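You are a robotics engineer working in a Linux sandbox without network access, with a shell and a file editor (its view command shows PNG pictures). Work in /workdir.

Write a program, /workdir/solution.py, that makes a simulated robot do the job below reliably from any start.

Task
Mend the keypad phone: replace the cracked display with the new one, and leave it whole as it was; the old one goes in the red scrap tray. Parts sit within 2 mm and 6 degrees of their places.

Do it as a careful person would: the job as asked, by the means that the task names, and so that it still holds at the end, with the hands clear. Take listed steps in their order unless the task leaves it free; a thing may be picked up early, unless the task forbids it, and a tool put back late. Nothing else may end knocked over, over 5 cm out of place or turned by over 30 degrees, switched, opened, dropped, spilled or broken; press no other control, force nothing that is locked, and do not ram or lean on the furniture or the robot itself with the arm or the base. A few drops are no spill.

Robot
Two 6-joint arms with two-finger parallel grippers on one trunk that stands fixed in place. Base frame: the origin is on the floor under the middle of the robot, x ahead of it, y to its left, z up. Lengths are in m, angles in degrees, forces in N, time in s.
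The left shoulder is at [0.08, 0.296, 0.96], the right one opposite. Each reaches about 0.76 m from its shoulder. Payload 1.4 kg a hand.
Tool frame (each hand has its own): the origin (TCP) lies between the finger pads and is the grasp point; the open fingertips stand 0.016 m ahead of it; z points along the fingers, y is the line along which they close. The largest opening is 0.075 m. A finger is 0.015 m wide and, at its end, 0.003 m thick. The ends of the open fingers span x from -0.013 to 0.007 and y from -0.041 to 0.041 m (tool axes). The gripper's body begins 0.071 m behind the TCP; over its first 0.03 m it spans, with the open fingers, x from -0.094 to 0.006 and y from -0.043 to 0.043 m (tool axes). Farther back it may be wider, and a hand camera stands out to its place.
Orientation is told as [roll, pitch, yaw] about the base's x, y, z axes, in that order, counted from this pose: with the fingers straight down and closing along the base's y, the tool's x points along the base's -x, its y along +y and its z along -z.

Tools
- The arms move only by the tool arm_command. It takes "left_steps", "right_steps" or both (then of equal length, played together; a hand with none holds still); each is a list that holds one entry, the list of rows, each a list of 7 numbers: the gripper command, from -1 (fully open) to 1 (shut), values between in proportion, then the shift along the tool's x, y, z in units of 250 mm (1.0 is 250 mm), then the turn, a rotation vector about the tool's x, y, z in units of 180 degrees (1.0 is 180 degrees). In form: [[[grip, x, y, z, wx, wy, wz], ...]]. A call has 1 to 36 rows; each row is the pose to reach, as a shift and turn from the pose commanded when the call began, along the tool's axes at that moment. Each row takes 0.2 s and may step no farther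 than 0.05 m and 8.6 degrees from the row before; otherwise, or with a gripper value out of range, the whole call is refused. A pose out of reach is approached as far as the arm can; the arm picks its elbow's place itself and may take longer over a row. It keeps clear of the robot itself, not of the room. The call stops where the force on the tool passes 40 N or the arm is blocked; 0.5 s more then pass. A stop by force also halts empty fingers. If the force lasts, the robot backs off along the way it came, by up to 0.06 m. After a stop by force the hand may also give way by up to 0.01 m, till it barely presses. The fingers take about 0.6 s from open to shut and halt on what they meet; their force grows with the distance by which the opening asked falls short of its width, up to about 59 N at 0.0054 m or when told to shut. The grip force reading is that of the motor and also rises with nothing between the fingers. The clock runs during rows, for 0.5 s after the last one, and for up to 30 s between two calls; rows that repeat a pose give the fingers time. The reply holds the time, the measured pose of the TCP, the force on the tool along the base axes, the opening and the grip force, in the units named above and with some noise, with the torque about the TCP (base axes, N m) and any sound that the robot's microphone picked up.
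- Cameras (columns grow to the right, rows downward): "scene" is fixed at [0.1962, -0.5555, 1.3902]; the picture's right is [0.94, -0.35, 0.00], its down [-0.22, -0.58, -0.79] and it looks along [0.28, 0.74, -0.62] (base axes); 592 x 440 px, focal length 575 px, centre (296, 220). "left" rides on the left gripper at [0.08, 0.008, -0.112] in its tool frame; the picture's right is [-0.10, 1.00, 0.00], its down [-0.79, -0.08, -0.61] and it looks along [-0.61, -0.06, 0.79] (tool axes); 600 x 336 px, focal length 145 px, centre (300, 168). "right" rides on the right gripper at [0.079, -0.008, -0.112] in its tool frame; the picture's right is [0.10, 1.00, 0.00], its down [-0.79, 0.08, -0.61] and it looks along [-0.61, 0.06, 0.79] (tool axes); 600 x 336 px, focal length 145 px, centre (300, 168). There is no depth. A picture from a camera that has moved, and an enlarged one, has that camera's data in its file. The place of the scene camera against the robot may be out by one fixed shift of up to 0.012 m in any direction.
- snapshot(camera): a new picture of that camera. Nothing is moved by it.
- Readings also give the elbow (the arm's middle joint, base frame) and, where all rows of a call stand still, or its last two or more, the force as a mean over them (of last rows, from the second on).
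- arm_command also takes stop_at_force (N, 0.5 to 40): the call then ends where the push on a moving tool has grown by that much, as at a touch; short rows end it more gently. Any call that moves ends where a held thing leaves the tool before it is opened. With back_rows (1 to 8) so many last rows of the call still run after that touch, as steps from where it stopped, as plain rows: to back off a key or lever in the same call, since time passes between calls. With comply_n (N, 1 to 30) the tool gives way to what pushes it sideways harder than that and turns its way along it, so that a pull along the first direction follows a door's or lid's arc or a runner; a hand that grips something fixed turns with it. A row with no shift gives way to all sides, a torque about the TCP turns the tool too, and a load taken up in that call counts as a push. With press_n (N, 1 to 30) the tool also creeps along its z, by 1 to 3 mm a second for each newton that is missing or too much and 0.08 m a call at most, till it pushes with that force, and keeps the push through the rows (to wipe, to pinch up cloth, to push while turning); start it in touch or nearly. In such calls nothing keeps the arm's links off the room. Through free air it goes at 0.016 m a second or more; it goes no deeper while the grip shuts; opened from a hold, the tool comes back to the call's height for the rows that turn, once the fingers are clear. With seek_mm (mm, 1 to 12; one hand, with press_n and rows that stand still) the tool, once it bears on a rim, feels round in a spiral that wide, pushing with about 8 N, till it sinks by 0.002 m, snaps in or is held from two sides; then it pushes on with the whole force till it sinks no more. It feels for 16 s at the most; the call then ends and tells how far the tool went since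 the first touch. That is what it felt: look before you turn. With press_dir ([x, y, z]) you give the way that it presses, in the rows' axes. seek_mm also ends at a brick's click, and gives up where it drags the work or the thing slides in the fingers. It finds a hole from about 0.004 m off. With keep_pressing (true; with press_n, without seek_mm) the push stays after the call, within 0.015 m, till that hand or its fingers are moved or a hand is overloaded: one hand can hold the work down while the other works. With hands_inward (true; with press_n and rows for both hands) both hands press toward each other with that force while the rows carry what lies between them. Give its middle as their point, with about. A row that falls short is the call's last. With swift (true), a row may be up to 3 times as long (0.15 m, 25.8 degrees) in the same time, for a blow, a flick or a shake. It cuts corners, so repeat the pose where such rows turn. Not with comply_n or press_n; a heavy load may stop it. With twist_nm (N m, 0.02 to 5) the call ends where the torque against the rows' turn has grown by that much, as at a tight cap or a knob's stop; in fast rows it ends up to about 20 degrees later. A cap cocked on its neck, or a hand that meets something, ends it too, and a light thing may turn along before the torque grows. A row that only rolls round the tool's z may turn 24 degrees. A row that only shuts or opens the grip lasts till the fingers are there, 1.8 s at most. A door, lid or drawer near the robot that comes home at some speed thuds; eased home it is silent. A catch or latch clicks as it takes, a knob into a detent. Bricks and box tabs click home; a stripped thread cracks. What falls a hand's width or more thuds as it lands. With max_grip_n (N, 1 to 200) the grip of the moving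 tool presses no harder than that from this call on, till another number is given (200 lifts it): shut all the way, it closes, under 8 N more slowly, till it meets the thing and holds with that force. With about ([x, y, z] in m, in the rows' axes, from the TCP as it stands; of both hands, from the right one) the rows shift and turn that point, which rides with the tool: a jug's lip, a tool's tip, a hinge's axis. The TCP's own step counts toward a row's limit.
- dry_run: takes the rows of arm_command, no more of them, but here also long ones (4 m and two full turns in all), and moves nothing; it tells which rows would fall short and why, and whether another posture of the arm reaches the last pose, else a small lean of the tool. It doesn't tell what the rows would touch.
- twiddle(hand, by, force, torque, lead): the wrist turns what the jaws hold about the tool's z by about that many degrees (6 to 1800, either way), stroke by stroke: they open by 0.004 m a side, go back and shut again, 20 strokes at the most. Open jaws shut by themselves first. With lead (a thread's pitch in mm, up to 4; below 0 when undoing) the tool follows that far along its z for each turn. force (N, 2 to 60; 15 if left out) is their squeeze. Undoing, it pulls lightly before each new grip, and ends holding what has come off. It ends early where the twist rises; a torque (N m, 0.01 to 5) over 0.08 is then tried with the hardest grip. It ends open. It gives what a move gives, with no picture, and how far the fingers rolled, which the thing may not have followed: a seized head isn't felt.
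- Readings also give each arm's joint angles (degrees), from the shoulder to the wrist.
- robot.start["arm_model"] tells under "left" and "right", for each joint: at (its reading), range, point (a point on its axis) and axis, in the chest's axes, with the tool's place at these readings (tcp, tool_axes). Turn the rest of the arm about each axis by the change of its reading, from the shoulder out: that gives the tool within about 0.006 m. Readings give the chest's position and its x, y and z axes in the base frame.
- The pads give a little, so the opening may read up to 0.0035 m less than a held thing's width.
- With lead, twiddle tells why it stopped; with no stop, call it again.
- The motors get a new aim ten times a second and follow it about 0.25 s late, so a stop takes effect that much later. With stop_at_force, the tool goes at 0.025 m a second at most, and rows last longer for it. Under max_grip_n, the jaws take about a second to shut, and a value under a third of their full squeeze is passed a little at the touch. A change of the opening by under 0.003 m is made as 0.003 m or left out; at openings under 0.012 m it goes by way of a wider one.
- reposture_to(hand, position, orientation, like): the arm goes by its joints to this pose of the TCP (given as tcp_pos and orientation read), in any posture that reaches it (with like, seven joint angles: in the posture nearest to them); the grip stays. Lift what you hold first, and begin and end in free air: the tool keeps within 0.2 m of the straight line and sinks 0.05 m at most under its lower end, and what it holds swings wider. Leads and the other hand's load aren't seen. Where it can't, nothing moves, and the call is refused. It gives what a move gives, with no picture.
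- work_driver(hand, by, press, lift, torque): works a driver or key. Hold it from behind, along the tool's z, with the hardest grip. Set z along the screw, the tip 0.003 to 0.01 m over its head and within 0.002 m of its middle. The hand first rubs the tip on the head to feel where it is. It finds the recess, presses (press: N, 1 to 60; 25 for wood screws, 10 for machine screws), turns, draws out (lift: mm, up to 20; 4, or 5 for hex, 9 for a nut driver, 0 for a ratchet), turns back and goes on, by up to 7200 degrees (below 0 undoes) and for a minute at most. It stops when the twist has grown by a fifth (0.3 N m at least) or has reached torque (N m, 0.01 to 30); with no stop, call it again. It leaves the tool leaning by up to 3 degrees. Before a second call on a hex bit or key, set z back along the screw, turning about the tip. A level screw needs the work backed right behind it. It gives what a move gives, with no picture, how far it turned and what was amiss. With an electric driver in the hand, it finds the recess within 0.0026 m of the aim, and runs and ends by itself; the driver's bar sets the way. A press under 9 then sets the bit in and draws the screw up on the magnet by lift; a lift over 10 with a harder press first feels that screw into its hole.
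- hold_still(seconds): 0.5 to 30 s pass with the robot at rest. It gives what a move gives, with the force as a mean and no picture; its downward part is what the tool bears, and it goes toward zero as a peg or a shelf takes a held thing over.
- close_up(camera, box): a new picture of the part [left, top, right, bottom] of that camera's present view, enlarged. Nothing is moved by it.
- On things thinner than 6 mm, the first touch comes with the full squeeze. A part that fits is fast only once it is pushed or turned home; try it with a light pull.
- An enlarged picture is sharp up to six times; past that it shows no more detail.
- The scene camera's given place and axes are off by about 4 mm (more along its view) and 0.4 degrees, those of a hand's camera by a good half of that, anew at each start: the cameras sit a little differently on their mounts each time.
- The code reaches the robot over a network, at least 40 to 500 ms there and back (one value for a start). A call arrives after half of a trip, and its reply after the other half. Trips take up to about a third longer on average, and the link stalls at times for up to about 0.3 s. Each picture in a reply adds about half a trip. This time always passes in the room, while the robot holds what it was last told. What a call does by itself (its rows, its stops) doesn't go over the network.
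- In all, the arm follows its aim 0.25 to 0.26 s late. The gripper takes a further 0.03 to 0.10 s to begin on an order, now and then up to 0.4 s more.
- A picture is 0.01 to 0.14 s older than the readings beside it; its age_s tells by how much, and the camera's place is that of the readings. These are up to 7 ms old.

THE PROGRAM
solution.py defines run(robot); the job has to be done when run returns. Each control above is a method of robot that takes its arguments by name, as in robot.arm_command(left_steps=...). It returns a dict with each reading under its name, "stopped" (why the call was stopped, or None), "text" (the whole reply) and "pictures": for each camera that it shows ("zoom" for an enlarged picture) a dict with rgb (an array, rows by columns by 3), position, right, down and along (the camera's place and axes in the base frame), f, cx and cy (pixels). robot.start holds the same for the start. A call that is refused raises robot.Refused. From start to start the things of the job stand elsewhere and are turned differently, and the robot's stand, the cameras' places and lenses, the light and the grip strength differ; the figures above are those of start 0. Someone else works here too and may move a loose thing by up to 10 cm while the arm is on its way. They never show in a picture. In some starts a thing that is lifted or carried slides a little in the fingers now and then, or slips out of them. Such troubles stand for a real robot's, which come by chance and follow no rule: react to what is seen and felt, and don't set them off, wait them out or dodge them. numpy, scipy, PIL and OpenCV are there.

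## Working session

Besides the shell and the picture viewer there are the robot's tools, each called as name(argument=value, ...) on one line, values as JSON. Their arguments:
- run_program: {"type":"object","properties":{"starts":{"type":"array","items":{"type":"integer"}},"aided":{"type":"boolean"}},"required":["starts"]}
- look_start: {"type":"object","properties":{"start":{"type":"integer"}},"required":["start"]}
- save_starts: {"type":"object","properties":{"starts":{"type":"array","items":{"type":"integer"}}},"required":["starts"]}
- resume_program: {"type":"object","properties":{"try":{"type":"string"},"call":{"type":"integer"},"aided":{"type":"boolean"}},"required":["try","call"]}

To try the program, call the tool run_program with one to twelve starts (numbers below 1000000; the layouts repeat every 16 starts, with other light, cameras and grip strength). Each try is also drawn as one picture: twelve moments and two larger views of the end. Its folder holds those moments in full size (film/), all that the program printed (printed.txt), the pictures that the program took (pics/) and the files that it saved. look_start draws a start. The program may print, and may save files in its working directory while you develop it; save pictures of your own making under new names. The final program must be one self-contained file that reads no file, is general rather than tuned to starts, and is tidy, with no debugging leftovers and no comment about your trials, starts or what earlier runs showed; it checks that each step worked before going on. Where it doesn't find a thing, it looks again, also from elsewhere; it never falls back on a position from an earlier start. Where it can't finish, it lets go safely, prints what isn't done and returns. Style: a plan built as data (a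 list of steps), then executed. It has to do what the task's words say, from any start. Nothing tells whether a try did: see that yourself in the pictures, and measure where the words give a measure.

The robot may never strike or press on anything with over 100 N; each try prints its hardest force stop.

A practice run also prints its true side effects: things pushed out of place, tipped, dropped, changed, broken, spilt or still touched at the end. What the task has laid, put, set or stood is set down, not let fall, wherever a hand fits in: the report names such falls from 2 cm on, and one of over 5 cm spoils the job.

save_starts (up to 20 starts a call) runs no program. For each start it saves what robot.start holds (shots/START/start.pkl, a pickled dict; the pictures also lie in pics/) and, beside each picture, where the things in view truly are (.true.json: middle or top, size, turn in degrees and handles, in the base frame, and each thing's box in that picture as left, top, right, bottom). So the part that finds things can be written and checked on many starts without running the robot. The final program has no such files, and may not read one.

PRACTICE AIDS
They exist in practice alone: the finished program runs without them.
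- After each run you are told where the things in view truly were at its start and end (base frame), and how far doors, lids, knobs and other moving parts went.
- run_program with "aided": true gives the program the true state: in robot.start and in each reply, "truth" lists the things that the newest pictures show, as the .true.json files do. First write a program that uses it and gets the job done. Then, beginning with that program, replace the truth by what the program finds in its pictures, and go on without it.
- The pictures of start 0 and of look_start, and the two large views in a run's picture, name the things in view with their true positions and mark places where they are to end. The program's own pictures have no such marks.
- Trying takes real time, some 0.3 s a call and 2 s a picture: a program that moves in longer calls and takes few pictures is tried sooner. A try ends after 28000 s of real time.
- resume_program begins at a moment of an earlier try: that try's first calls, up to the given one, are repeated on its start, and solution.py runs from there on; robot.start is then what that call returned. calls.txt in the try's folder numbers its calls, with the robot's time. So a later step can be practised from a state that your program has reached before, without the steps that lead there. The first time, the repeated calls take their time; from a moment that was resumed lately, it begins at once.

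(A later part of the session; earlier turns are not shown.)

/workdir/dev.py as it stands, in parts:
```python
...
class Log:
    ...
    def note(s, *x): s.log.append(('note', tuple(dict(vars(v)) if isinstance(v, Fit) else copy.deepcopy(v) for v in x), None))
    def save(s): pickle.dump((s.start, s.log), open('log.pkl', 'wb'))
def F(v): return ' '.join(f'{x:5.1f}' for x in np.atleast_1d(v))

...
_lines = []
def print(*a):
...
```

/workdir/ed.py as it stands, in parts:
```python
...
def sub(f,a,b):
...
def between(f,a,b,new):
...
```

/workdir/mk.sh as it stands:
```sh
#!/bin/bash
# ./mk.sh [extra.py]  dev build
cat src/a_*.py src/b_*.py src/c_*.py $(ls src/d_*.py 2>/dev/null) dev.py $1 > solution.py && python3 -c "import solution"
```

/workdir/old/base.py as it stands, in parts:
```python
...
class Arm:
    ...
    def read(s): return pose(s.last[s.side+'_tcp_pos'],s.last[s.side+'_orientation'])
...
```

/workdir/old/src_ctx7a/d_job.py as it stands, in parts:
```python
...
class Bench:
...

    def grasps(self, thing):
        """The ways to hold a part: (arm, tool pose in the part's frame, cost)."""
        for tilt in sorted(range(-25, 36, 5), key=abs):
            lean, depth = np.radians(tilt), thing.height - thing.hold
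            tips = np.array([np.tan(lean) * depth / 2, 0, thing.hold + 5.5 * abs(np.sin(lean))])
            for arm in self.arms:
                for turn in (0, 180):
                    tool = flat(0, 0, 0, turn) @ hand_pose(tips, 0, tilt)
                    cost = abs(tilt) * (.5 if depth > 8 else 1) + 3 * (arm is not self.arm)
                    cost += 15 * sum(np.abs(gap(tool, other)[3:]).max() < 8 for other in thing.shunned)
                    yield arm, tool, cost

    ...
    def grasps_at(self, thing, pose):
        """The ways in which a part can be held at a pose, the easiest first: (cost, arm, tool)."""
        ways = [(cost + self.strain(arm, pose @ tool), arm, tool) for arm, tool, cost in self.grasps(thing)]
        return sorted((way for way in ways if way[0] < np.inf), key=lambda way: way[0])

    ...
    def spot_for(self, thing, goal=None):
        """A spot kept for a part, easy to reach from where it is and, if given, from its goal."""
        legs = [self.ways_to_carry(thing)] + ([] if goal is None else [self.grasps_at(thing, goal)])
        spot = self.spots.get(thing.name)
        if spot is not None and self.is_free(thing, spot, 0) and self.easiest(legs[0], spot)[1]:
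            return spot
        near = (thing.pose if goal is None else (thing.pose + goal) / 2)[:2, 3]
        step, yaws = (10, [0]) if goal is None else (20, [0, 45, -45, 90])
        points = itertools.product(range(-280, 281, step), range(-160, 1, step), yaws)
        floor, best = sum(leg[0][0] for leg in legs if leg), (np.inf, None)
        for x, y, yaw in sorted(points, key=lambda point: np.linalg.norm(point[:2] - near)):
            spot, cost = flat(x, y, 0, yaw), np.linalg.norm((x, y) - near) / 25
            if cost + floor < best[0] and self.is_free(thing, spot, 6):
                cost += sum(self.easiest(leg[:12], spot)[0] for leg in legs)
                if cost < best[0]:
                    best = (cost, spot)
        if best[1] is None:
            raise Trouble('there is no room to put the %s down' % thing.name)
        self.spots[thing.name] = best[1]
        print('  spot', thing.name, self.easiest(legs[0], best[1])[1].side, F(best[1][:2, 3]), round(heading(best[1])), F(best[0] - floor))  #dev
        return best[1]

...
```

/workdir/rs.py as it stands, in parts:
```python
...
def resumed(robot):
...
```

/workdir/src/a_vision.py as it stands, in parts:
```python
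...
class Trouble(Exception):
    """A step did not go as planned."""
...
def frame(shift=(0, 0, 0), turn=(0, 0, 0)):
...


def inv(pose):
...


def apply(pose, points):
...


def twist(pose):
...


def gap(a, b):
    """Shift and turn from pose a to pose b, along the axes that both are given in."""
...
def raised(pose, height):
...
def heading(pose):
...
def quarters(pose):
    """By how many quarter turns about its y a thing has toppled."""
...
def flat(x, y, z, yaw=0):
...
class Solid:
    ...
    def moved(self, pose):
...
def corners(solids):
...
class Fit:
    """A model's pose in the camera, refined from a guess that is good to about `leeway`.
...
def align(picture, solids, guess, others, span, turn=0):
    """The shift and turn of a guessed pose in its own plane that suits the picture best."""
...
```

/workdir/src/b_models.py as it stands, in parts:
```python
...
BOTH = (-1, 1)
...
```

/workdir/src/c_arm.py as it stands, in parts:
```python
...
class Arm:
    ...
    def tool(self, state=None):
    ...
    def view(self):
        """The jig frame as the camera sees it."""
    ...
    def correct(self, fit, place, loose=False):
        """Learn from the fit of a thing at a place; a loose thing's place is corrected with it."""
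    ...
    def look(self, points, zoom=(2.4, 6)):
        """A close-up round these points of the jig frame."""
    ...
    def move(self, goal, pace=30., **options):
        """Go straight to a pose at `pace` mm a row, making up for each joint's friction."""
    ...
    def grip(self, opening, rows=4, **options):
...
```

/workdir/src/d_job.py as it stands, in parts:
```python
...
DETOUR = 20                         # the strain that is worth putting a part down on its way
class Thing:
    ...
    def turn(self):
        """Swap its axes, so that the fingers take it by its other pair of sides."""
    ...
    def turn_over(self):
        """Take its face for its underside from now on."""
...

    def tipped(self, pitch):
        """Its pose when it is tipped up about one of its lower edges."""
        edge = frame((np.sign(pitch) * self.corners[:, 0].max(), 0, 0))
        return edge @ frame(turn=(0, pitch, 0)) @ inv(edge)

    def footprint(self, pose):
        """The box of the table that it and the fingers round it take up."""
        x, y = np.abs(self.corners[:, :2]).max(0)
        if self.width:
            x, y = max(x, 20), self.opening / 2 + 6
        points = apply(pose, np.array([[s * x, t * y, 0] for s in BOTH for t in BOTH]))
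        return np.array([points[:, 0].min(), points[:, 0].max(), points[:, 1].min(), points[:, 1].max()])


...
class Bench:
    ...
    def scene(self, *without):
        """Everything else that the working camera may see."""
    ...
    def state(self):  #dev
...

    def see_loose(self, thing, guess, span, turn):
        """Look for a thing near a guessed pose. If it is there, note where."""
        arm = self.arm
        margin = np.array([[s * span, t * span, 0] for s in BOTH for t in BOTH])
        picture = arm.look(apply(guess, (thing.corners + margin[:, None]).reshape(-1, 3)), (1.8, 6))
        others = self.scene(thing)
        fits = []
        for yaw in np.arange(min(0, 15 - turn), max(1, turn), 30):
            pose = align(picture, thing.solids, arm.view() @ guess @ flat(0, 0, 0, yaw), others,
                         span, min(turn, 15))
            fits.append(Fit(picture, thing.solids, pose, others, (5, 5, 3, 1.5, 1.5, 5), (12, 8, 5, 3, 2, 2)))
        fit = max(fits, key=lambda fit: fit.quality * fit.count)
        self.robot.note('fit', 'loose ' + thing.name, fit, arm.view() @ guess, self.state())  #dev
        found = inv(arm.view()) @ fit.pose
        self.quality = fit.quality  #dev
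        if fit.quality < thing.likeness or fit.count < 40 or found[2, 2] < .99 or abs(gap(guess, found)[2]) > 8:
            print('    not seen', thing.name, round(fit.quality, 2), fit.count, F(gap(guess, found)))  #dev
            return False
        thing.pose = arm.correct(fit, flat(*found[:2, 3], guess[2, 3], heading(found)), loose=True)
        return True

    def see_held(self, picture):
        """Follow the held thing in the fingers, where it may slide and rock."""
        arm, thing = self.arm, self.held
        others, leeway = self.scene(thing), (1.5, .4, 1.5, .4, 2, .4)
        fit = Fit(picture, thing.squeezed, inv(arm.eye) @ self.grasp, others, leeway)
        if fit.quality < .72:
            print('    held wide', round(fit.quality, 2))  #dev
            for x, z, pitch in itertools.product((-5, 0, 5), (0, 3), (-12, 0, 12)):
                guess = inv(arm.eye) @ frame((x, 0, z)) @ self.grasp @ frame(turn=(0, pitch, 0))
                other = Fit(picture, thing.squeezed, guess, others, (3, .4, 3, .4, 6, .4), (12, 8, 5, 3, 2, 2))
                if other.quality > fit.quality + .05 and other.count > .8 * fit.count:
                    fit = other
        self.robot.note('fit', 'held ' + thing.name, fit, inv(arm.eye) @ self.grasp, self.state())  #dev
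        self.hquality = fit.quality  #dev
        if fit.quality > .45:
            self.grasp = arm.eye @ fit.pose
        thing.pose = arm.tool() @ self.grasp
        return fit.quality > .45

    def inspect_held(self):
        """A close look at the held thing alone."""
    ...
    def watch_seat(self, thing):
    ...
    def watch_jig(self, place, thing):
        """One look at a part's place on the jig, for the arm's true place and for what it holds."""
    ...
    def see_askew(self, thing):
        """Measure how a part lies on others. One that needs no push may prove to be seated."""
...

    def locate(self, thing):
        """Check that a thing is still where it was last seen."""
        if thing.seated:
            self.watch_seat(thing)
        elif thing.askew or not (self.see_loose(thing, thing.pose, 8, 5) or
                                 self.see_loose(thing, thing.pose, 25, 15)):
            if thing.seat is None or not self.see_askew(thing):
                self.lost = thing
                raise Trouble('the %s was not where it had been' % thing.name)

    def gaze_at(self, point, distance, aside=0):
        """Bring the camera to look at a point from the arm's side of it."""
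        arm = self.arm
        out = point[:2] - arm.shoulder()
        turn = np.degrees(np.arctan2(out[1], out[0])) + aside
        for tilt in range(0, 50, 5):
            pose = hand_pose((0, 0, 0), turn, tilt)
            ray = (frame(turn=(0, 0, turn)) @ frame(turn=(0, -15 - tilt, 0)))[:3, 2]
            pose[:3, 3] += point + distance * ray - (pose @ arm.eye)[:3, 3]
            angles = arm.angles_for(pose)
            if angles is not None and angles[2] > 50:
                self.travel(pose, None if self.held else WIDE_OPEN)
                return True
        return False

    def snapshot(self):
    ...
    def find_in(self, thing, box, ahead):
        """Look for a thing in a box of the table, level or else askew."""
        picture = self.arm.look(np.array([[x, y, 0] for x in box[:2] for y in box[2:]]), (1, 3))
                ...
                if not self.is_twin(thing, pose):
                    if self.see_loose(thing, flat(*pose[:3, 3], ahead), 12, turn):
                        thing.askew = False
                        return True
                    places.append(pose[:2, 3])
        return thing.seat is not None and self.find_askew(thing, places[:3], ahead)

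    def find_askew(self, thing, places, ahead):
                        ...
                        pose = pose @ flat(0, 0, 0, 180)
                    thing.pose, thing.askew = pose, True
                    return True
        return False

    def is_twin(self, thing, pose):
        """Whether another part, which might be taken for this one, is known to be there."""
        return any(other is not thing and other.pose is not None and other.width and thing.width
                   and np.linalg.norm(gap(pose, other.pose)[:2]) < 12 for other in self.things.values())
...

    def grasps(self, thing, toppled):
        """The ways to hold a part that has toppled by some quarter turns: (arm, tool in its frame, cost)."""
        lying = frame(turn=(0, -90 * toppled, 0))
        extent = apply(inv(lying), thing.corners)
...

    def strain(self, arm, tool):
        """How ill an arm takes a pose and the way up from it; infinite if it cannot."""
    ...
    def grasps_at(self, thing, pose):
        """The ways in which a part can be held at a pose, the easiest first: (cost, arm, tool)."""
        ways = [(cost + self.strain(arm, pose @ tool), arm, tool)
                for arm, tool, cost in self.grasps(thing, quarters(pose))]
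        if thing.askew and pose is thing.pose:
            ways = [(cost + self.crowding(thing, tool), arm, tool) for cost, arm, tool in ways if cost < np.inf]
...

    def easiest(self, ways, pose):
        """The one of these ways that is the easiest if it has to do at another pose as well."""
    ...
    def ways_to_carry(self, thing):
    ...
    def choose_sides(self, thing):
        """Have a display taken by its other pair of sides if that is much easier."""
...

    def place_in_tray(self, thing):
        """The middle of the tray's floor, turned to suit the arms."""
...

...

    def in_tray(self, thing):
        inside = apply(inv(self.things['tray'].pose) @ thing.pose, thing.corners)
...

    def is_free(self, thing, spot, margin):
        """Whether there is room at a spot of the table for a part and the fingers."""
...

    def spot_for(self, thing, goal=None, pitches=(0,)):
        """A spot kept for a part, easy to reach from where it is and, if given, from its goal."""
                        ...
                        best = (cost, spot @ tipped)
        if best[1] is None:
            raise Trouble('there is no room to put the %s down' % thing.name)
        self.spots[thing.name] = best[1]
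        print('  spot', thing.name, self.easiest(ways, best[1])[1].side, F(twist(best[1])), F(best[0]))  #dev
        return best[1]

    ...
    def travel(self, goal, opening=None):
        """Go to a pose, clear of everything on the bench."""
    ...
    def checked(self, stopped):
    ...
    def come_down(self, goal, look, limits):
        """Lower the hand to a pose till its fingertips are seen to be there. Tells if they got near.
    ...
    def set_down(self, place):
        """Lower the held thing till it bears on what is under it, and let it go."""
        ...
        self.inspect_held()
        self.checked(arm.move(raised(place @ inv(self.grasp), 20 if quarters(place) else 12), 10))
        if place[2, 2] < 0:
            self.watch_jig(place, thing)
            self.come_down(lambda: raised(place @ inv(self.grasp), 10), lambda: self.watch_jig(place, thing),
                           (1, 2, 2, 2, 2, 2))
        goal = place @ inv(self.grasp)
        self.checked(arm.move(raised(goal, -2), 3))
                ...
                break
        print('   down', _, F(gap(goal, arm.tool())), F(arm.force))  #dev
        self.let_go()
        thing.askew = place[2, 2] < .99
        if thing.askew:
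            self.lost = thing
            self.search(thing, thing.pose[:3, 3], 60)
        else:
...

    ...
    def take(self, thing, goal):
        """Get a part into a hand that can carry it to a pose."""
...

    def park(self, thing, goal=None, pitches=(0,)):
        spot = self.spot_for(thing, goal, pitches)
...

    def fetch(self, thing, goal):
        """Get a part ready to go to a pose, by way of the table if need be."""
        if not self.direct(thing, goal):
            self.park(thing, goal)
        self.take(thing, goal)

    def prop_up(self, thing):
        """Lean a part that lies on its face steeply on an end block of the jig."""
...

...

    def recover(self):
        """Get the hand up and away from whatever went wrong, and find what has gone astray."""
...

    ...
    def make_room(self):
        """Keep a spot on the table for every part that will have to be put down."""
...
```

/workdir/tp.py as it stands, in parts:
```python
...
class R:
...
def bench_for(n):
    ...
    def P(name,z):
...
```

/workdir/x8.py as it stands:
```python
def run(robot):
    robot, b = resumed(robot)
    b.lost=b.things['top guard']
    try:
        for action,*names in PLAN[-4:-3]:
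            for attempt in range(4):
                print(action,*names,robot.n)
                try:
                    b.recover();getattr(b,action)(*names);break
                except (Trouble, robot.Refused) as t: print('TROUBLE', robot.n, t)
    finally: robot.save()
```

```bash
cd /workdir && cat runs/053_start136/dev.txt | head -70; cat rs.py; cat x4.py
```

```text
put_on top guard 0
     sighting 0.8 [-122.    3.] 0
     sighting 0.61 [-266.    7.] 20
     sighting 0.4 [-274.   27.] 30
    not seen top guard 0.48 60   3.7  -1.1   0.3   0.0  -0.0  17.7
    not seen top guard 0.41 52   8.5 -10.3   0.0   0.0  -0.0  17.9
     strewn -261.6   5.1   2.6  -2.1   1.8  17.0 0.5 57   1.5
     strewn -261.6   5.1   2.6  -2.6  -3.0 -162.9 0.5 57   1.5
     strewn -262.5   6.0   1.3  -9.4   2.1  18.3 0.51 55  -3.5
     strewn -262.5   6.0   1.3  -3.0 -13.3 -161.1 0.51 55  -3.5
     strewn -262.1   6.1   1.5  -9.1   0.8  18.4 0.51 59  -3.1
     strewn -262.1   6.1   1.5  -1.1 -13.0 -161.1 0.51 59  -3.1
     strewn -278.0   2.9   5.6 -12.2  85.3  13.5 0.99 89   1.0
  found top guard -278.0   2.9   5.6 -12.2  85.3  13.5 True
  spot top guard left -279.7 -10.0   1.5   0.0  20.0   0.0  65.5
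  carry top guard left   0.0 -55.0   0.0  65.0
   askew -226.1   0.9 -20.2 -12.5  80.7  12.8 0.85 0.0
   askew -225.7   1.0 -20.5 -12.4  81.2  12.9 0.9 0.0
     try  -1.8  -3.2  -2.2  -0.7  -0.5   0.3
     try   0.7   2.8   0.5   0.2   0.3  -0.1
   askew -225.6   1.5 -19.4 -14.5  94.6  11.2 0.92 0.0
     at   -0.1   2.2   0.5   4.5 -12.7   0.2 0.92
     try  -1.1   0.2   7.3  -0.1   0.3  -0.0
     try   0.1   3.1   5.3   0.5   0.1   0.2
     try   0.2  -0.7   3.5  -0.1   0.4  -0.1
     try   0.0  -2.6   3.4  -0.4   0.3   0.0
     try  -0.0   0.7   2.7   0.4   0.1  -0.0
   grip  57.6   0.1   1.9   2.7   0.5   0.1  -0.0
   pull  -2.0 21 
   held  -0.5   0.1  -0.4  -0.1  -0.2   0.0 0.79
    held wide 0.61
   held   1.1   0.0   1.1  -0.0 -11.0   0.0 0.78
   down 0   0.8   0.1   0.4   0.1  -0.0   0.1  -1.0  -0.1   7.7
     strewn -279.2 -11.9   1.6  -2.6 -17.6 -178.5 0.55 85  -4.2
     strewn -279.2 -11.9   1.6 -11.3   1.6   0.6 0.55 85  -4.2
     strewn -288.4 -10.6   7.8  -0.6  97.6   0.2 0.97 96   1.4
  found top guard -288.4 -10.6   7.8 -135.3  -0.9 -118.4 True
TROUBLE 63 there is no room to put the top guard down
put_on top guard 63
TROUBLE 64 there is no room to put the top guard down
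put_on top guard 64
TROUBLE 65 there is no room to put the top guard down
put_on top guard 65
TROUBLE 66 there is no room to put the top guard down
# python3 rs.py RUN CALL x.py : state after call CALL -> solution.py with resumed(robot)
import sys,importlib.util,pickle,base64,zlib,subprocess,glob,numpy as np
from rp import *
run,call,x=sys.argv[1],int(sys.argv[2]),sys.argv[3]
sp=importlib.util.spec_from_file_location('old',glob.glob('runs/'+run)[0]+'/solution.py');M=importlib.util.module_from_spec(sp);sp.loader.exec_module(M)
b=replay(run,M,call);print('replayed',b.robot.n)
st=dict(b.robot.start);st['pictures']={k:dict(v,rgb=np.zeros_like(v['rgb'])) for k,v in st['pictures'].items()}
S=dict(start=st,arms=[{k:v for k,v in vars(a).items() if k not in('robot','chain','lens')} for a in b.arms],arm=b.arms.index(b.arm),
 things={n:(t.pose,t.seated) for n,t in b.things.items()},extra={n:{k:v for k,v in vars(t).items() if k in('askew','hold','refusals','turned')} for n,t in b.things.items()},held=b.held and b.held.name,grasp=b.grasp,spots=b.spots,blocked=b.blocked)
open('_x.py','w').write('import base64,zlib\nSTATE=%r\n'%base64.b64encode(zlib.compress(pickle.dumps(S))).decode()+'''
def resumed(robot):
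    S=pickle.loads(zlib.decompress(base64.b64decode(STATE)));robot=Log(robot);robot.start=robot.last=S['start'];b=Bench(robot)
    for a,d in zip(b.arms,S['arms']): vars(a).update(d)
    b.arm=b.arms[S['arm']]
    for n,d in S['extra'].items():
        if d.get('turned'): b.things[n].pose=np.eye(4);b.things[n].turn()
        vars(b.things[n]).update({k:d[k] for k in('askew','hold','refusals') if k in d})
    for n,(p,s) in S['things'].items(): b.things[n].pose=b.things[n].seat if s else p
    b.held=S['held'] and b.things[S['held']];b.grasp=S['grasp'];b.spots=S['spots'];b.blocked=S['blocked']
    return robot,b
'''+open(x).read())
subprocess.run(['./mk.sh','_x.py'])
def truth_of(robot, name):
    r = robot.snapshot(camera='scene')
    t = [x for x in r.get('truth', []) if x['name'] == name]
    jig = [x for x in r.get('truth', []) if 'body' in x['name']]
    return t[0] if t else None
def run(robot):
    robot, b = resumed(robot)
    thing = b.held
    try:
        for x, y, yaw in DROPS:
            print('DROP', x, y, yaw, robot.n)
            try:
                b.travel(flat(x, y, CLEAR, yaw) @ inv(b.grasp))
                b.arm.grip(60, rows=3); b.arm.grip(0, rows=4)
            except Trouble as t: print('TROUBLE', t)
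            t = truth_of(robot, thing.name)
            if t: print('TRUTH', F([(PY - t['centre'][1]) * 1000, (t['centre'][0] - PX) * 1000, t['centre'][2] * 1000 - 740, t['yaw'] + 90, t['tilt']]))
            try: b.checked(None)
            except Trouble: pass
            for attempt in range(4):
                try:
                    b.recover()
                    b.fetch(thing, thing.seat)
                    break
                except (Trouble, robot.Refused) as t: print('TROUBLE', robot.n, t)
            else: break
    finally: robot.save()
```

```bash
cd /workdir && cp -r src old/src_ctx9a && cat > e1.py <<'EOF'
from ed import *
between(D, "    def tipped(self, pitch):", "    def footprint(", '''    def tipped(self, pitch):
        """Its pose when it touches the table at a pitch."""
        pose = frame(turn=(0, pitch, 0))
        return raised(pose, -apply(pose, self.corners)[:, 2].min())

''')
between(D, "    def see_loose(", "    def see_held(", '''    def see_loose(self, thing, guess, span, turn):
        """Look near a guessed pose for a thing that lies flat. If it is there, note where."""
        arm, lying = self.arm, thing.tipped(90 * quarters(guess))
        solids, guess = [solid.moved(lying) for solid in thing.solids], guess @ inv(lying)
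        margin = np.array([[s * span, t * span, 0] for s in BOTH for t in BOTH])
        picture = arm.look(apply(guess, (corners(solids) + margin[:, None]).reshape(-1, 3)), (1.8, 6))
        others = self.scene(thing)
        fits = []
        for yaw in np.arange(min(0, 15 - turn), max(1, turn), 30):
            pose = align(picture, solids, arm.view() @ guess @ flat(0, 0, 0, yaw), others, span, min(turn, 15))
            fits.append(Fit(picture, solids, pose, others, (5, 5, 3, 1.5, 1.5, 5), (12, 8, 5, 3, 2, 2)))
        fit = max(fits, key=lambda fit: fit.quality * fit.count)
        self.robot.note('fit', 'loose ' + thing.name, fit, arm.view() @ guess, self.state())  #dev
        found = inv(arm.view()) @ fit.pose
        self.quality = fit.quality  #dev
        if fit.quality < thing.likeness or fit.count < 40 or found[2, 2] < .99 or abs(gap(guess, found)[2]) > 8:
            print('    not seen', thing.name, round(fit.quality, 2), fit.count, F(gap(guess, found)))  #dev
            return False
        thing.pose = arm.correct(fit, flat(*found[:2, 3], guess[2, 3], heading(found)), loose=True) @ lying
        thing.askew = False
        return True

''')
sub(D, '''                    if self.see_loose(thing, flat(*pose[:3, 3], ahead), 12, turn):
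                        thing.askew = False
                        return True
''', '''                    if self.see_loose(thing, flat(*pose[:3, 3], ahead), 12, turn):
                        return True
''')
sub(D, '''                    thing.pose, thing.askew = pose, True
                    return True
''', '''                    thing.pose, thing.askew = pose, True
                    lying = thing.tipped(90 * quarters(pose))
                    spot = pose @ inv(lying)
                    if spot[2, 3] < 4 and spot[2, 2] > .96:
                        self.see_loose(thing, flat(*spot[:2, 3], 0, heading(spot)) @ lying, 8, 5)
                    return True
''')
EOF
python3 e1.py; cat ed.py; grep -n "askew" src/d_job.py
```

```text
B='src/b_models.py';D='src/d_job.py';C='src/c_arm.py';A='src/a_vision.py'
def sub(f,a,b):
    s=open(f).read(); assert s.count(a)==1,(a,s.count(a)); open(f,'w').write(s.replace(a,b))
def between(f,a,b,new):
    s=open(f).read(); assert s.count(a)==1,(a,s.count(a)); i=s.index(a); j=s.index(b,i+1); open(f,'w').write(s[:i]+new+s[j:])
28:        self.askew = False          # whether it lies on other things, at whatever slant
197:        thing.askew = False
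248:    def see_askew(self, thing):
264:        self.robot.note('fit', 'askew ' + thing.name, fit, view @ guess, self.state())  #dev
266:        print('   askew', F(gap(thing.seat, inv(view) @ fit.pose)), round(fit.quality, 2), round(level.quality, 2))  #dev
269:        thing.pose, thing.askew = inv(view) @ fit.pose, True
274:            thing.pose, thing.askew = thing.seat, False
281:        elif thing.askew or not (self.see_loose(thing, thing.pose, 8, 5) or
283:            if thing.seat is None or not self.see_askew(thing):
317:        """Look for a thing in a box of the table, level or else askew."""
327:        return thing.seat is not None and self.find_askew(thing, places[:3], ahead)
329:    def find_askew(self, thing, places, ahead):
344:                    thing.pose, thing.askew = pose, True
367:                if (thing.askew and self.find_askew(thing, close_by, ahead)) or self.find_in(thing, box, ahead):
368:                    print('  found', thing.name, F(twist(thing.pose)), thing.askew)  #dev
442:        if thing.askew and pose is thing.pose:
508:        if thing.askew:
549:            thing.pose, thing.askew = self.arm.tool() @ self.grasp, True
658:        thing.askew = place[2, 2] < .99
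659:        if thing.askew:
710:        thing.askew = not (thing.snaps and self.is_home(thing))
711:        if thing.askew:
751:                if thing.askew and 'display' in thing.name:
779:            if thing.askew or thing.turned:
820:        if thing is self.held or thing.seated or thing.askew:
```

```bash
cd /workdir && cat > e1.py <<'EOF'
from ed import *
sub(D, '''@ lying
        thing.askew = False
        return True
''', '''@ lying
        return True
''')
sub(D, '''                    if self.see_loose(thing, flat(*pose[:3, 3], ahead), 12, turn):
                        return True
''', '''                    if self.see_loose(thing, flat(*pose[:3, 3], ahead), 12, turn):
                        thing.askew = False
                        return True
''')
sub(D, '''                    thing.pose, thing.askew = pose, True
                    lying = thing.tipped(90 * quarters(pose))
                    spot = pose @ inv(lying)
                    if spot[2, 3] < 4 and spot[2, 2] > .96:
                        self.see_loose(thing, flat(*spot[:2, 3], 0, heading(spot)) @ lying, 8, 5)
                    return True
''', '''                    thing.pose, thing.askew = pose, True
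                    if thing.on_side() is not None:
                        thing.pose = thing.on_side()
                    return True
''')
sub(D, '''    def footprint(self, pose):''', '''    def on_side(self):
        """Its exact pose if it has toppled onto the bare table, or else None."""
        lying = self.tipped(90 * quarters(self.pose))
        spot = self.pose @ inv(lying)
        if quarters(self.pose) % 2 and spot[2, 3] < 4 and spot[2, 2] > .96:
            return flat(*spot[:2, 3], 0, heading(spot)) @ lying
        return None

    def footprint(self, pose):''')
between(D, "    def locate(self, thing):", "    def gaze_at(", '''    def locate(self, thing):
        """Check that a thing is still where it was last seen."""
        guess = thing.on_side() if thing.askew else thing.pose
        if thing.seated:
            self.watch_seat(thing)
        elif guess is None or not (self.see_loose(thing, guess, 8, 5) or self.see_loose(thing, guess, 25, 15)):
            if thing.seat is None or not self.see_askew(thing):
                self.lost = thing
                raise Trouble('the %s was not where it had been' % thing.name)

''')
sub(D, '''        print('   down', _, F(gap(goal, arm.tool())), F(arm.force))  #dev
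''', '''        print('   down', _, F(gap(goal, arm.tool())), F(arm.force))  #dev
        if place[2, 2] < .99 and not quarters(place):   # in a light grip, the push lays it on its underside
            arm.grip(0, rows=6, max_grip_n=3)
            print('   eased', F(gap(goal, arm.tool())), F(arm.force), arm.width)  #dev
            arm.look(apply(place, 1.5 * thing.corners))  #dev
''')
EOF
python3 e1.py; python3 rs.py 052_start136 409 x8.py
```

```text
TROUBLE 409 the top guard was not where it had been
replayed 409
```

resume_program(try="052_start136", call=409)

```text
start 136: the program ran to its end; ended at 770 s after 93 calls; force stops 0; side effects: none; picture: runs/054_start136/film.png
truly, at the start (base frame, m): new display middle [0.344, 0.187, 0.755], turned -70.0 degrees; keypad middle [0.45, 0.06, 0.775], turned -90.0 degrees; keypad phone body middle [0.45, 0.085, 0.766], turned -90.0 degrees; steel retainer middle [0.45, 0.104, 0.772], turned -90.0 degrees; blue front cover middle [0.45, 0.085, 0.774], turned -90.0 degrees; yellow guard middle [0.45, 0.138, 0.773], turned -90.0 degrees; yellow guard middle [0.45, 0.032, 0.773], turned -90.0 degrees; cracked display middle [0.45, 0.109, 0.771], turned -90.0 degrees; red scrap tray inside top [0.47, -0.215, 0.744], turned -90.0 degrees; display rest board middle [0.344, 0.187, 0.746], turned -74.0 degrees; red scrap tray middle [0.47, -0.215, 0.751], turned -90.0 degrees; phone repair leaflet middle [0.618, 0.109, 0.873], turned -94.0 degrees
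truly, at the end (base frame, m): new display middle [0.45, 0.109, 0.771], turned -90.0 degrees; keypad middle [0.45, 0.06, 0.775], turned -90.0 degrees; keypad phone body middle [0.45, 0.085, 0.766], turned -90.0 degrees; steel retainer middle [0.45, 0.104, 0.772], turned -90.0 degrees; blue front cover middle [0.45, 0.085, 0.774], turned -90.0 degrees; yellow guard middle [0.45, 0.138, 0.773], turned -90.0 degrees; yellow guard middle [0.451, 0.205, 0.747], turned -90.0 degrees; cracked display middle [0.471, -0.215, 0.746], turned -90.0 degrees; red scrap tray inside top [0.47, -0.215, 0.744], turned -90.0 degrees; display rest board middle [0.344, 0.187, 0.746], turned -74.0 degrees; phone repair leaflet middle [0.621, 0.108, 0.873], turned -94.0 degrees; aluminium plunger middle [0.346, -0.541, 0.781], turned -90.0 degrees; aluminium plunger middle [0.402, -0.541, 0.781], turned -90.0 degrees; aluminium plunger middle [0.346, -0.593, 0.781], turned -90.0 degrees; green cartridge middle [0.458, -0.541, 0.789], turned -90.0 degrees; red scrap tray middle [0.47, -0.215, 0.751], turned -90.0 degrees
```

```bash
cd /workdir && cat runs/054_start136/dev.txt | grep -v strewn | head -70; cat pc.py
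```

```text
put_on top guard 0
     sighting 0.8 [-122.    3.] 0
     sighting 0.6 [-266.    7.] 20
     sighting 0.39 [-274.   27.] 30
    not seen top guard 0.48 60   3.8  -1.2   0.2   0.0  -0.0  17.7
    not seen top guard 0.4 50   8.5 -10.3   0.0   0.0  -0.0  17.8
  found top guard -277.7   2.8   4.5 -12.9  89.3  12.9 True
  spot top guard left -280.0 -10.0   1.5  -7.9  19.0  44.5  90.5
  carry top guard left   0.0 -65.0   0.0  85.0
     try  -0.3  -1.9  -1.4  -0.5   0.1  -0.3
    not seen top guard 0.58 115  -0.0  -0.3   0.8  -0.3  -0.3  -0.0
    not seen top guard 0.63 84  -0.1  -0.3   0.9  -0.2  -0.1   0.0
   askew -226.3   0.5 -20.8 -13.9  94.1  12.3 0.92 0.0
     at   -0.2  -1.7  -2.2   1.2  -4.5  -0.3 0.92
     try  -0.6   2.3   2.4   0.3  -0.0   0.2
     try  -0.7  -2.9  -1.8  -0.4   0.2   0.0
     at   -1.0  -2.8  -1.7  -2.1   4.7   0.0 0.93
     try   0.8   0.4   0.4  -0.1   0.1  -0.1
     at    1.3   0.2   0.6  -0.2   0.3  -0.1 0.88
   grip  57.2   1.3  -0.1   0.5  -0.2   0.3  -0.1
   pull  -2.3 16 
   held  -0.0   0.0  -0.3  -0.1   5.2  -0.0 0.87
    held wide 0.33
   held   0.0   0.0   0.0   0.0   0.0   0.0 0.4
   down 0  -0.4   1.4  -3.3   0.4  -0.3  -0.1  -4.0   0.3   6.4
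   eased   0.3   1.9  -3.6   0.5  -0.7  -0.2  -4.3   0.2   5.3 57.6
  found top guard -280.4  -5.6   0.5   1.5  -0.3  44.9 True
  carry top guard left   0.0   0.0   0.0   0.0
   askew -227.9  -4.9 -25.8   0.4   1.0  44.8 0.95 0.0
   askew -228.1  -5.0 -25.8  -0.2   1.6  44.8 0.96 0.0
     try   0.5   2.9   0.1   0.3  -0.1   0.1
   askew -228.3  -5.4 -25.6   0.1   1.9  45.1 0.97 0.0
     at    0.7   3.3  -0.2   0.1  -0.4  -0.2 0.97
     try  -0.1  -2.8  -2.8  -0.2   0.0  -0.1
     try  -0.0  -0.3   1.0   0.1  -0.0  -0.0
   askew -228.1  -5.6 -25.6  -0.2   1.6  44.9 0.93 0.0
     at   -0.2  -0.1   1.1   0.3   0.3   0.1 0.93
   grip  57.6  -0.2  -0.2   1.0   0.2   0.3   0.1
   pull  -2.5 21 
   held   0.1   0.0   0.1  -0.2  -0.3   0.2 0.94
     try   0.1   0.1   2.0   0.0  -0.2  -0.1
     at   -0.0   0.1   1.9   0.0  -0.9  -0.1 0.96
   offered  -0.1   0.1   0.3  -0.2  -0.6  -0.1 0.96 1.0   2.9
   home top guard  -0.0   0.0   0.0   0.1  -0.1  -0.2 1.0 168
from lg import *
def pics(run):
    st,log=load(run)
    files=sorted((f for f in glob.glob(glob.glob('runs/'+run)[0]+'/pics/*.png') if '/000_' not in f),key=lambda f:int(f.split('/')[-1].split('_')[0]))
    files=iter(files[len(files)-sum(n in('close_up','snapshot') for n,_,_ in log):]);k=0;out={}
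    for n,kw,r in log:
        k+=n!='note'
        if n in('close_up','snapshot'): out[k]=Lazy(list(r['pictures'].values())[0],file=next(files),kw=kw)
    return out
if __name__=='__main__':
    P=pics(sys.argv[1]);ks=[k for k in map(int,sys.argv[2:]) if k in P]
    ims=[cv2.resize(P[k]['rgb'],(600,336)) for k in ks]
    for k,i in zip(ks,ims): cv2.putText(i,str(k),(4,20),0,.7,(255,255,0),2)
    sheet(ims,'m.png',3 if len(ims)>4 else 2,.8 if len(ims)>6 else 1)
```

```bash
cd /workdir && cat tp.py; cat rp.py
```

```text
from solution import *
import solution,pickle,json,glob,sys
from builtins import print
class R:
    def __init__(s,st): s.start=st
def bench_for(n):
    st=pickle.load(open(f'shots/{n}/start.pkl','rb'))
    th={}
    for f in glob.glob(f'shots/{n}/pics/*.true.json'):
        for t in json.load(open(f))['things']: th[t['name']]=t
    c=np.array(th['keypad phone body']['centre'])*1000
    J=flat(c[0],c[1],740,-90)
    b=Bench(R(st))
    for a in b.arms: a.state[12:16]=np.r_[inv(J)[:3,3],heading(inv(J))]
    def P(name,z):
        t=th[name];return inv(J)@flat(t['centre'][0]*1000,t['centre'][1]*1000,740+z,t['yaw'])
    b.things['tray'].pose=flat(300,20,0)
    if 'new display' not in th: return None,c
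    b.things['new display'].pose=P('new display',13);b.things['board'].pose=P('display rest board',0)
    return b,c
if __name__=='__main__':
  import time
  for n in range(16):
    b,c=bench_for(n);solution._lines.clear();t0=time.time()
    x,y=np.meshgrid(np.arange(-350,350,3),np.arange(-240,60,3));P=np.c_[x.ravel(),y.ravel()];b.blocked=P[(P[:,1]<-204)|(P[:,1]>52)]
    b.map_table=lambda:None
    try: b.make_room()
    except Trouble as e: print('FAIL',e)
    print(n,c[:2],round(time.time()-t0),' | '.join(' '.join(l.split()[1:]).replace('.0 ',' ').replace(' display','').replace(' guard','').replace('left','L').replace('right','R') for l in solution._lines))
"""replay(run, module, upto) -> Bench; feeds logged replies to the code, stops at call `upto` or at divergence"""
import pickle,glob,importlib,sys,os,numpy as np
from PIL import Image
class End(BaseException): pass
class Rep:
    class Refused(Exception): pass
    def __init__(s,run,upto,strict=True):
        s.dir=glob.glob('/workdir/runs/'+run)[0];st,log=pickle.load(open(s.dir+'/log.pkl','rb'));s.start=st
        s.calls=[x for x in log if x[0]!='note'];s.i=0;s.upto=upto;s.strict=strict
        files=sorted((f for f in glob.glob(s.dir+'/pics/*.png') if '/000_' not in f),key=lambda f:int(f.split('/')[-1].split('_')[0]))
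        s.files=iter(files[len(files)-sum(n in('close_up','snapshot') for n,_,_ in s.calls):])
    def __getattr__(s,n):
        def f(**kw):
            if s.i>=min(s.upto,len(s.calls)): raise End()
            m,k,r=s.calls[s.i];s.i+=1
            if m!=n or (s.strict and n=='close_up' and np.abs(np.array(k['box'])-kw['box']).max()>2): print('diverged',s.i,m,n);raise End()
            if n in('close_up','snapshot'):
                r=dict(r);r['pictures']={a:dict(b,rgb=np.array(Image.open(next(s.files)).convert('RGB'))) for a,b in r['pictures'].items()}
            return r
        return f
def replay(run,M,upto=1e9,strict=True):
    box=[];init=M.Bench.__init__
    def grab(b,r): init(b,r);box.append(b)
    M.Bench.__init__=grab;M.Log.save=lambda s:None;M.Log.note=lambda s,*a:None
    try: M.run(Rep(run,upto,strict))
    except End: pass
    M.Bench.__init__=init
    return box[0]
```

```bash
cd /workdir && ./mk.sh && cat > tp3.py <<'EOF'
from tp import *
import time
rng=np.random.default_rng(int(sys.argv[1]))
for n in map(int,sys.argv[2:]):
    b,c=bench_for(n)
    x,y=np.meshgrid(np.arange(-350,350,3),np.arange(-240,60,3));P=np.c_[x.ravel(),y.ravel()];b.blocked=P[(P[:,1]<-204)|(P[:,1]>52)]
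    b.map_table=lambda:None;b.make_room()
    for k in ('top guard','bottom guard'): b.things[k].pose=b.spots[k]
    for trial in range(6):
        g=b.things[('top guard','bottom guard')[trial%2]];home=g.pose
        while True:
            a=rng.uniform(0,6.3);spot=flat(*(home[:2,3]+90*np.array([np.cos(a),np.sin(a)])),0,rng.uniform(-40,40))
            if b.is_free(g,spot,6) and spot[1,3]<40: break
        q=rng.choice([-1,1]);g.pose=spot@g.tipped(90*q);g.askew=True;out=[]
        for p in (20,30):
            b.spots.pop(g.name,None);solution._lines.clear();t0=time.time()
            try: b.spot_for(g,None,(q*p,));out.append(solution._lines[-1].split()[3]+' '+solution._lines[-1].split()[-1])
            except Trouble: out.append('NO')
        print(n,F(spot[:2,3]),round(heading(spot)),q,out,len(b.ways_to_carry(g)),round(time.time()-t0,1),flush=True)
        g.pose=b.spots[g.name]=home;g.askew=False
EOF
(timeout 550 python3 tp3.py 1 0 3 12 > o1.txt & timeout 550 python3 tp3.py 2 1 5 13 > o2.txt; wait); cat o1.txt o2.txt
```

```text
0 -329.7  -7.5 36 -1 ['left 92.0', 'left 52.0'] 25 2.6
1 -242.2 -53.7 18 1 ['left 90.6', 'left 50.6'] 26 1.8
1 240.6 -150.0 -2 -1 ['right 93.6', 'right 53.6'] 27 3.3
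1 -244.4 -50.6 29 -1 ['left 90.5', 'left 50.5'] 24 2.4
1 249.3 -98.7 27 -1 ['right 93.4', 'right 53.4'] 35 4.6
1 -259.8   5.8 10 1 ['left 90.7', 'left 50.7'] 30 2.5
1 243.6 -143.2 20 1 ['right 93.8', 'right 53.8'] 33 4.5
```

```bash
cd /workdir && python3 - <<'EOF'
s=open('tp3.py').read()
s=s.replace("        while True:\n","        for _ in range(300):\n").replace("90*np.array","rng.uniform(20,100)*np.array").replace("rng.uniform(-40,40)","rng.uniform(-90,90)").replace("b.make_room()\n","b.make_room();b.spots.pop('cover');b.spots.pop('keypad');b.spots.pop('retainer')\n").replace("        q=rng","        else: continue\n        q=rng")
open('tp3.py','w').write(s)
EOF
(timeout 550 python3 tp3.py 1 0 3 12 > o1.txt & timeout 550 python3 tp3.py 2 4 5 13 > o2.txt; wait); cat o1.txt o2.txt
```

```text
0 -335.7  -8.0 -64 1 ['left 102.2', 'left 62.2'] 9 2.0
0 -208.1 -121.7 83 1 ['NO', 'left 50.6'] 14 1.9
0 -310.2 -61.6 -83 1 ['left 101.3', 'left 61.3'] 12 2.1
0 -109.0 -161.8 58 1 ['NO', 'left 50.4'] 13 1.4
0 -272.9 -76.2 -56 1 ['left 100.4', 'left 60.4'] 13 2.0
0 -78.7 -136.7 -3 1 ['left 90.4', 'left 50.4'] 30 4.5
3 -156.9   2.4 -66 1 ['left 100.5', 'left 60.5'] 13 3.9
3 162.3  -6.9 45 1 ['NO', 'NO'] 25 0.6
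3 -154.5  12.7 73 -1 ['left 100.9', 'left 60.9'] 9 2.4
3 160.7 -55.0 55 -1 ['right 93.7', 'right 53.7'] 30 5.1
3 -149.9   4.1 -50 -1 ['NO', 'NO'] 15 0.4
3 171.4 -59.4 18 1 ['right 103.4', 'right 53.4'] 32 3.7
12 -179.4 -124.3 81 1 ['NO', 'left 53.9'] 13 1.5
12 -146.8  -4.4 24 -1 ['left 91.9', 'left 51.8'] 18 3.2
12 -166.6 -125.2 55 1 ['NO', 'left 50.3'] 14 1.8
12 -141.6 -23.0 -81 1 ['left 102.9', 'left 62.8'] 9 1.8
12 -100.7 -109.1 -79 -1 ['NO', 'NO'] 12 0.5
12 -150.1 -13.6 4 1 ['NO', 'left 58.1'] 27 2.4
4 -175.1 -154.7 -63 1 ['left 100.6', 'left 60.6'] 18 4.7
4 193.3 -14.0 -20 -1 ['NO', 'NO'] 11 0.5
4 -75.6 -150.9 -33 1 ['left 90.4', 'left 50.4'] 38 6.1
4 156.3 -41.4 71 1 ['NO', 'NO'] 14 0.5
4 -204.6 -157.2 0 -1 ['left 90.6', 'left 50.6'] 29 4.5
4 163.6   3.5 -88 1 ['right 103.6', 'right 63.6'] 9 2.4
5 -126.3 -90.4 -70 -1 ['left 90.4', 'left 50.4'] 23 3.2
5 155.2 -22.2 39 -1 ['left 103.2', 'right 63.8'] 24 4.5
5 -182.0  27.4 88 1 ['NO', 'NO'] 7 0.3
5 159.6  -2.4 18 1 ['right 103.5', 'right 53.5'] 29 3.9
5 -131.5 -46.2 -1 -1 ['left 90.3', 'left 50.3'] 26 5.4
5 157.8 -85.4 57 -1 ['right 93.8', 'right 53.8'] 24 5.7
13 -63.1 -138.0 50 -1 ['right 93.4', 'right 53.4'] 39 5.5
13 155.1 -50.3 -22 -1 ['NO', 'right 53.7'] 16 1.5
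13 -21.2 -104.4 23 -1 ['right 93.5', 'right 53.5'] 33 4.2
13 146.4 -29.5 75 -1 ['right 104.0', 'right 64.0'] 13 2.1
13 -55.4 -99.3 43 1 ['NO', 'right 63.6'] 36 2.2
13 185.1  -0.1 -55 1 ['right 103.7', 'right 63.7'] 10 2.1
```

```bash
cd /workdir && cat > e1.py <<'EOF'
from ed import *
between(D, "    def grasps(self, thing, toppled):", "        lying = frame(turn", '''    def grasps(self, thing):
        """The ways to hold a part from what is now its top: (arm, tool in its frame, cost)."""
        toppled = quarters(thing.pose)
''')
sub(D, '''        ways = [(cost + self.strain(arm, pose @ tool), arm, tool)
                for arm, tool, cost in self.grasps(thing, quarters(pose))]
''', '''        ways = [(cost + self.strain(arm, pose @ tool), arm, tool) for arm, tool, cost in self.grasps(thing)]
''')
between(D, "    def place_in_tray(", "    def in_tray(", '''    def handiest(self, thing, places):
        """The one of these poses to which a part is most easily brought."""
        def cost(place):
            afresh = [way[0] + 2 * DETOUR for way in self.grasps_at(thing, place)]
            return min([self.easiest(ways, place)[0]] + afresh)

        ways = self.ways_to_carry(thing)
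        return min(places, key=cost)

    def place_in_tray(self, thing):
        return self.handiest(thing, [self.things['tray'].pose @ flat(0, 0, 4, yaw) for yaw in range(0, 180, 30)])

''')
between(D, "    def spot_for(", "        if best[1] is None:", '''    def spot_for(self, thing, goal=None, pitch=None):
        """A spot kept for a part, easy to reach from where it is and, if given, from its goal.

        It will lie there as it does now, unless a pitch is given.
        """
        ways = self.ways_to_carry(thing)
        spot = self.spots.get(thing.name)
        if spot is not None and self.is_free(thing, spot, 0) and self.easiest(ways, spot)[1]:
            return spot
        near = (thing.pose if goal is None else (thing.pose + goal) / 2)[:2, 3]
        step, yaws = (10, [0]) if goal is None else (20, [0, 45, -45, 90])
        if thing.askew:
            step, yaws = 30, [0, 45, -45, 90, -90, 135, -135, 180]
        points = itertools.product(range(-280, 281, step), range(-160, 1, step), yaws)
        tipped = thing.tipped(90 * quarters(thing.pose) if pitch is None else pitch)
        legs = [ways] + ([] if goal is None else [self.grasps_at(thing, goal)])
        legs = [[way for way in leg if (tipped @ way[2])[2, 2] < -.72] for leg in legs]
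        floor, best = sum(leg[0][0] if leg else np.inf for leg in legs), (np.inf, None)
        for x, y, yaw in sorted(points, key=lambda point: np.linalg.norm(point[:2] - near)):
            spot, cost = flat(x, y, 0, yaw), np.linalg.norm((x, y) - near) / 25
            if cost + floor < best[0] and self.is_free(thing, spot, 6):
                cost += sum(self.easiest(leg[:12], spot @ tipped)[0] for leg in legs)
                if cost < best[0]:
                    best = (cost, spot @ tipped)
''')
between(D, "    def park(self,", "    def fetch(", '''    def park(self, thing, goal=None, pitch=None):
        spot = self.spot_for(thing, goal, pitch)
        self.take(thing, spot)
        self.set_down(spot)

''')
sub(D, '''            self.park(thing, goal)
        self.take(thing, goal)
''', '''            self.park(thing, goal)
            self.spots.pop(thing.name)
        self.take(thing, goal)
''')
between(D, "    def prop_up(", "    def recover(", '''    def stand_up(self, thing):
        """Tip a part that lies on its side back; where the hand cannot lean so far, move it first."""
        pitch = quarters(thing.pose) * (50 if 'display' in thing.name else 27)
        try:
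            self.spot_for(thing, pitch=pitch)
        except Trouble:
            self.park(thing, flat(0, -120, 0) @ thing.tipped(pitch))
        else:
            self.park(thing, pitch=pitch)

    def flip(self, thing):
        """Hold a part that lay on its face on edge, and trip it over an end block of the jig."""
        arm_length, middle = thing.corners[:, 0].max(), frame((0, 0, thing.height / 2))
        ends = [flat(0, 0, 0, end) @ frame((90, 0, 19 + arm_length), (0, 110, 0)) @ inv(middle) for end in (0, 180)]
        place = self.handiest(thing, ends)
        self.fetch(thing, place)
        arm = self.arm
        self.travel(place @ inv(self.grasp))
        self.watch_jig(place, thing)
        self.checked(arm.move(place @ inv(self.grasp), 3))
        arm.grip(0, max_grip_n=6)
        for k in range(1, 5):  #dev
            self.checked(arm.move(frame(place[:3, 3] * [-.09 * k, 0, 0]) @ place @ inv(self.grasp), 3))  #dev
            arm.look(apply(place, 2 * thing.corners)); self.robot.snapshot(camera='scene'); print('   trip', self.robot.n, arm.width, arm.force)  #dev
        self.checked(arm.move(frame(place[:3, 3] * [-.4, 0, 0]) @ place @ inv(self.grasp), 3))
        arm.grip(0, max_grip_n=thing.squeeze)
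        self.grasp = self.grasp @ middle @ frame(turn=(0, -60, 0)) @ inv(middle)
        self.inspect_held()
        self.park(thing, pitch=55)

    def rescue(self, thing):
        """Lay a part on the table that has toppled, or that the fingers can take only crosswise."""
        for _ in range(5):
            if thing is not self.held:
                if thing.askew and 'display' in thing.name:
                    self.choose_sides(thing)
                elif thing.turned:
                    thing.turn()
                if 'cracked' in thing.name and abs(quarters(thing.pose)) == 2:
                    thing.turn_over()
            if not (thing.turned or quarters(thing.pose)):
                return
            self.spots.pop(thing.name, None)
            (self.park, self.stand_up, self.flip)[abs(quarters(thing.pose))](thing)
            self.spots.pop(thing.name)
        raise Trouble('the %s could not be laid down' % thing.name)

''')
sub(D, '''        if place[2, 2] < 0:
            self.watch_jig(place, thing)
            self.come_down(lambda: raised(place @ inv(self.grasp), 10), lambda: self.watch_jig(place, thing),
                           (1, 2, 2, 2, 2, 2))
''', '')
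sub(D, "20 if quarters(place) else 12", "12 if place[2, 2] > .99 else 20")
sub(D, "            arm.look(apply(place, 1.5 * thing.corners))  #dev\n", "")
EOF
python3 e1.py; ./mk.sh; for r in 128 131 134; do grep -n "^put_on\|^scrap" runs/052_start$r/dev.txt | tr '\n' ';'; echo; done
```

```text
79:scrap cracked display 168 276.0 49;99:put_on new display 232 385.7 56;112:put_on retainer new display 269 447.1 60;125:put_on keypad 298 491.7 63;142:put_on cover keypad 336 545.2 68;156:put_on top guard 367 592.9 72;176:put_on bottom guard 411 663.6 77;
76:scrap cracked display 169 245.3 32;87:put_on new display 206 306.2 38;104:put_on retainer new display 248 370.5 42;117:put_on keypad 277 411.1 44;138:put_on cover keypad 322 466.5 51;155:put_on top guard 359 518.5 55;172:put_on bottom guard 395 567.5 59;
83:scrap cracked display 176 311.9 57;99:scrap cracked display 214 385.6 63;114:put_on new display 249 445.5 68;126:put_on retainer new display 283 509.1 71;144:put_on keypad 319 565.4 76;163:put_on cover keypad 360 624.0 82;182:put_on top guard 399 686.0 87;203:put_on bottom guard 445 765.6 92;
```

```bash
cd /workdir && cat > e1.py <<'EOF'
from ed import *
sub(D, '''        ways = self.ways_to_carry(thing)
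        spot = self.spots.get(thing.name)
        if spot is not None and self.is_free(thing, spot, 0) and self.easiest(ways, spot)[1]:
            return spot
''', '''        ways, spot = self.ways_to_carry(thing), self.spots.get(thing.name)
        tipped = thing.tipped(90 * quarters(thing.pose) if pitch is None else pitch)
        if spot is not None and self.is_free(thing, spot, 0) and self.easiest(ways, spot @ tipped)[1]:
            return spot @ tipped
''')
sub(D, '''        tipped = thing.tipped(90 * quarters(thing.pose) if pitch is None else pitch)
        legs = [ways]''', '''        legs = [ways]''')
sub(D, "best = (cost, spot @ tipped)", "best = (cost, spot)")
sub(D, "self.easiest(ways, best[1])[1].side, F(twist(best[1])), F(best[0]))  #dev\n        return best[1]", "self.easiest(ways, best[1] @ tipped)[1].side, F(twist(best[1])), F(best[0]))  #dev\n        return best[1] @ tipped")
sub(D, "            self.spots.pop(thing.name)\n        self.take(thing, goal)", "        self.take(thing, goal)")
sub(D, "            self.spots.pop(thing.name)\n        raise Trouble('the %s could not be laid", "        raise Trouble('the %s could not be laid")
EOF
python3 e1.py; cat > x9.py <<'EOF'
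def run(robot):
    robot, b = resumed(robot)
    thing = b.things['new display']
    try:
        b.park(thing)
        for k in range(1):
            thing.turn_over(); thing.askew = True
            print('FLIP', k, robot.n)
            for attempt in range(1):
                try:
                    b.flip(thing); break
                except (Trouble, robot.Refused) as t: print('TROUBLE', robot.n, t)
            else: break
    finally: robot.save()
EOF
python3 rs.py 052_start128 232 x9.py
```

```text
replayed 232
```

resume_program(try="052_start128", call=232)

```text
start 128: the program ran to its end; ended at 495 s after 70 calls; force stops 0; side effects: kp display is still touched; picture: runs/055_start128/film.png
truly, at the start (base frame, m): new display middle [0.478, 0.289, 0.755], turned -99.0 degrees; keypad middle [0.5, 0.11, 0.775], turned -90.0 degrees; keypad phone body middle [0.5, 0.135, 0.766], turned -90.0 degrees; blue front cover middle [0.5, 0.135, 0.774], turned -90.0 degrees; yellow guard middle [0.5, 0.188, 0.773], turned -90.0 degrees; yellow guard middle [0.5, 0.082, 0.773], turned -90.0 degrees; cracked display middle [0.5, 0.159, 0.771], turned -90.0 degrees; red scrap tray inside top [0.52, -0.165, 0.744], turned -90.0 degrees; display rest board middle [0.478, 0.289, 0.746], turned -103.0 degrees; red scrap tray middle [0.52, -0.165, 0.751], turned -90.0 degrees; phone repair leaflet middle [0.696, 0.065, 0.873], turned -90.0 degrees
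truly, at the end (base frame, m): new display middle [0.5, 0.07, 0.783], turned 93.0 degrees; keypad middle [0.389, 0.284, 0.745], turned -90.0 degrees; keypad phone body middle [0.5, 0.135, 0.766], turned -90.0 degrees; steel retainer middle [0.381, 0.348, 0.743], turned -90.0 degrees; blue front cover middle [0.399, 0.135, 0.744], turned -90.0 degrees; yellow guard middle [0.48, 0.373, 0.747], turned -91.0 degrees; yellow guard middle [0.382, 0.233, 0.747], turned -90.0 degrees; cracked display middle [0.521, -0.165, 0.746], turned -90.0 degrees; red scrap tray inside top [0.52, -0.165, 0.744], turned -90.0 degrees; phone repair leaflet middle [0.696, 0.065, 0.873], turned -90.0 degrees; display rest board middle [0.478, 0.289, 0.746], turned -103.0 degrees; aluminium plunger middle [0.396, -0.491, 0.781], turned -90.0 degrees; red scrap tray middle [0.52, -0.165, 0.751], turned -90.0 degrees; aluminium plunger middle [0.396, -0.543, 0.781], turned -90.0 degrees; aluminium plunger middle [0.452, -0.491, 0.781], turned -90.0 degrees; aluminium plunger middle [0.452, -0.543, 0.781], turned -90.0 degrees
TROUBLE 70 there is no room to put the new display down
```

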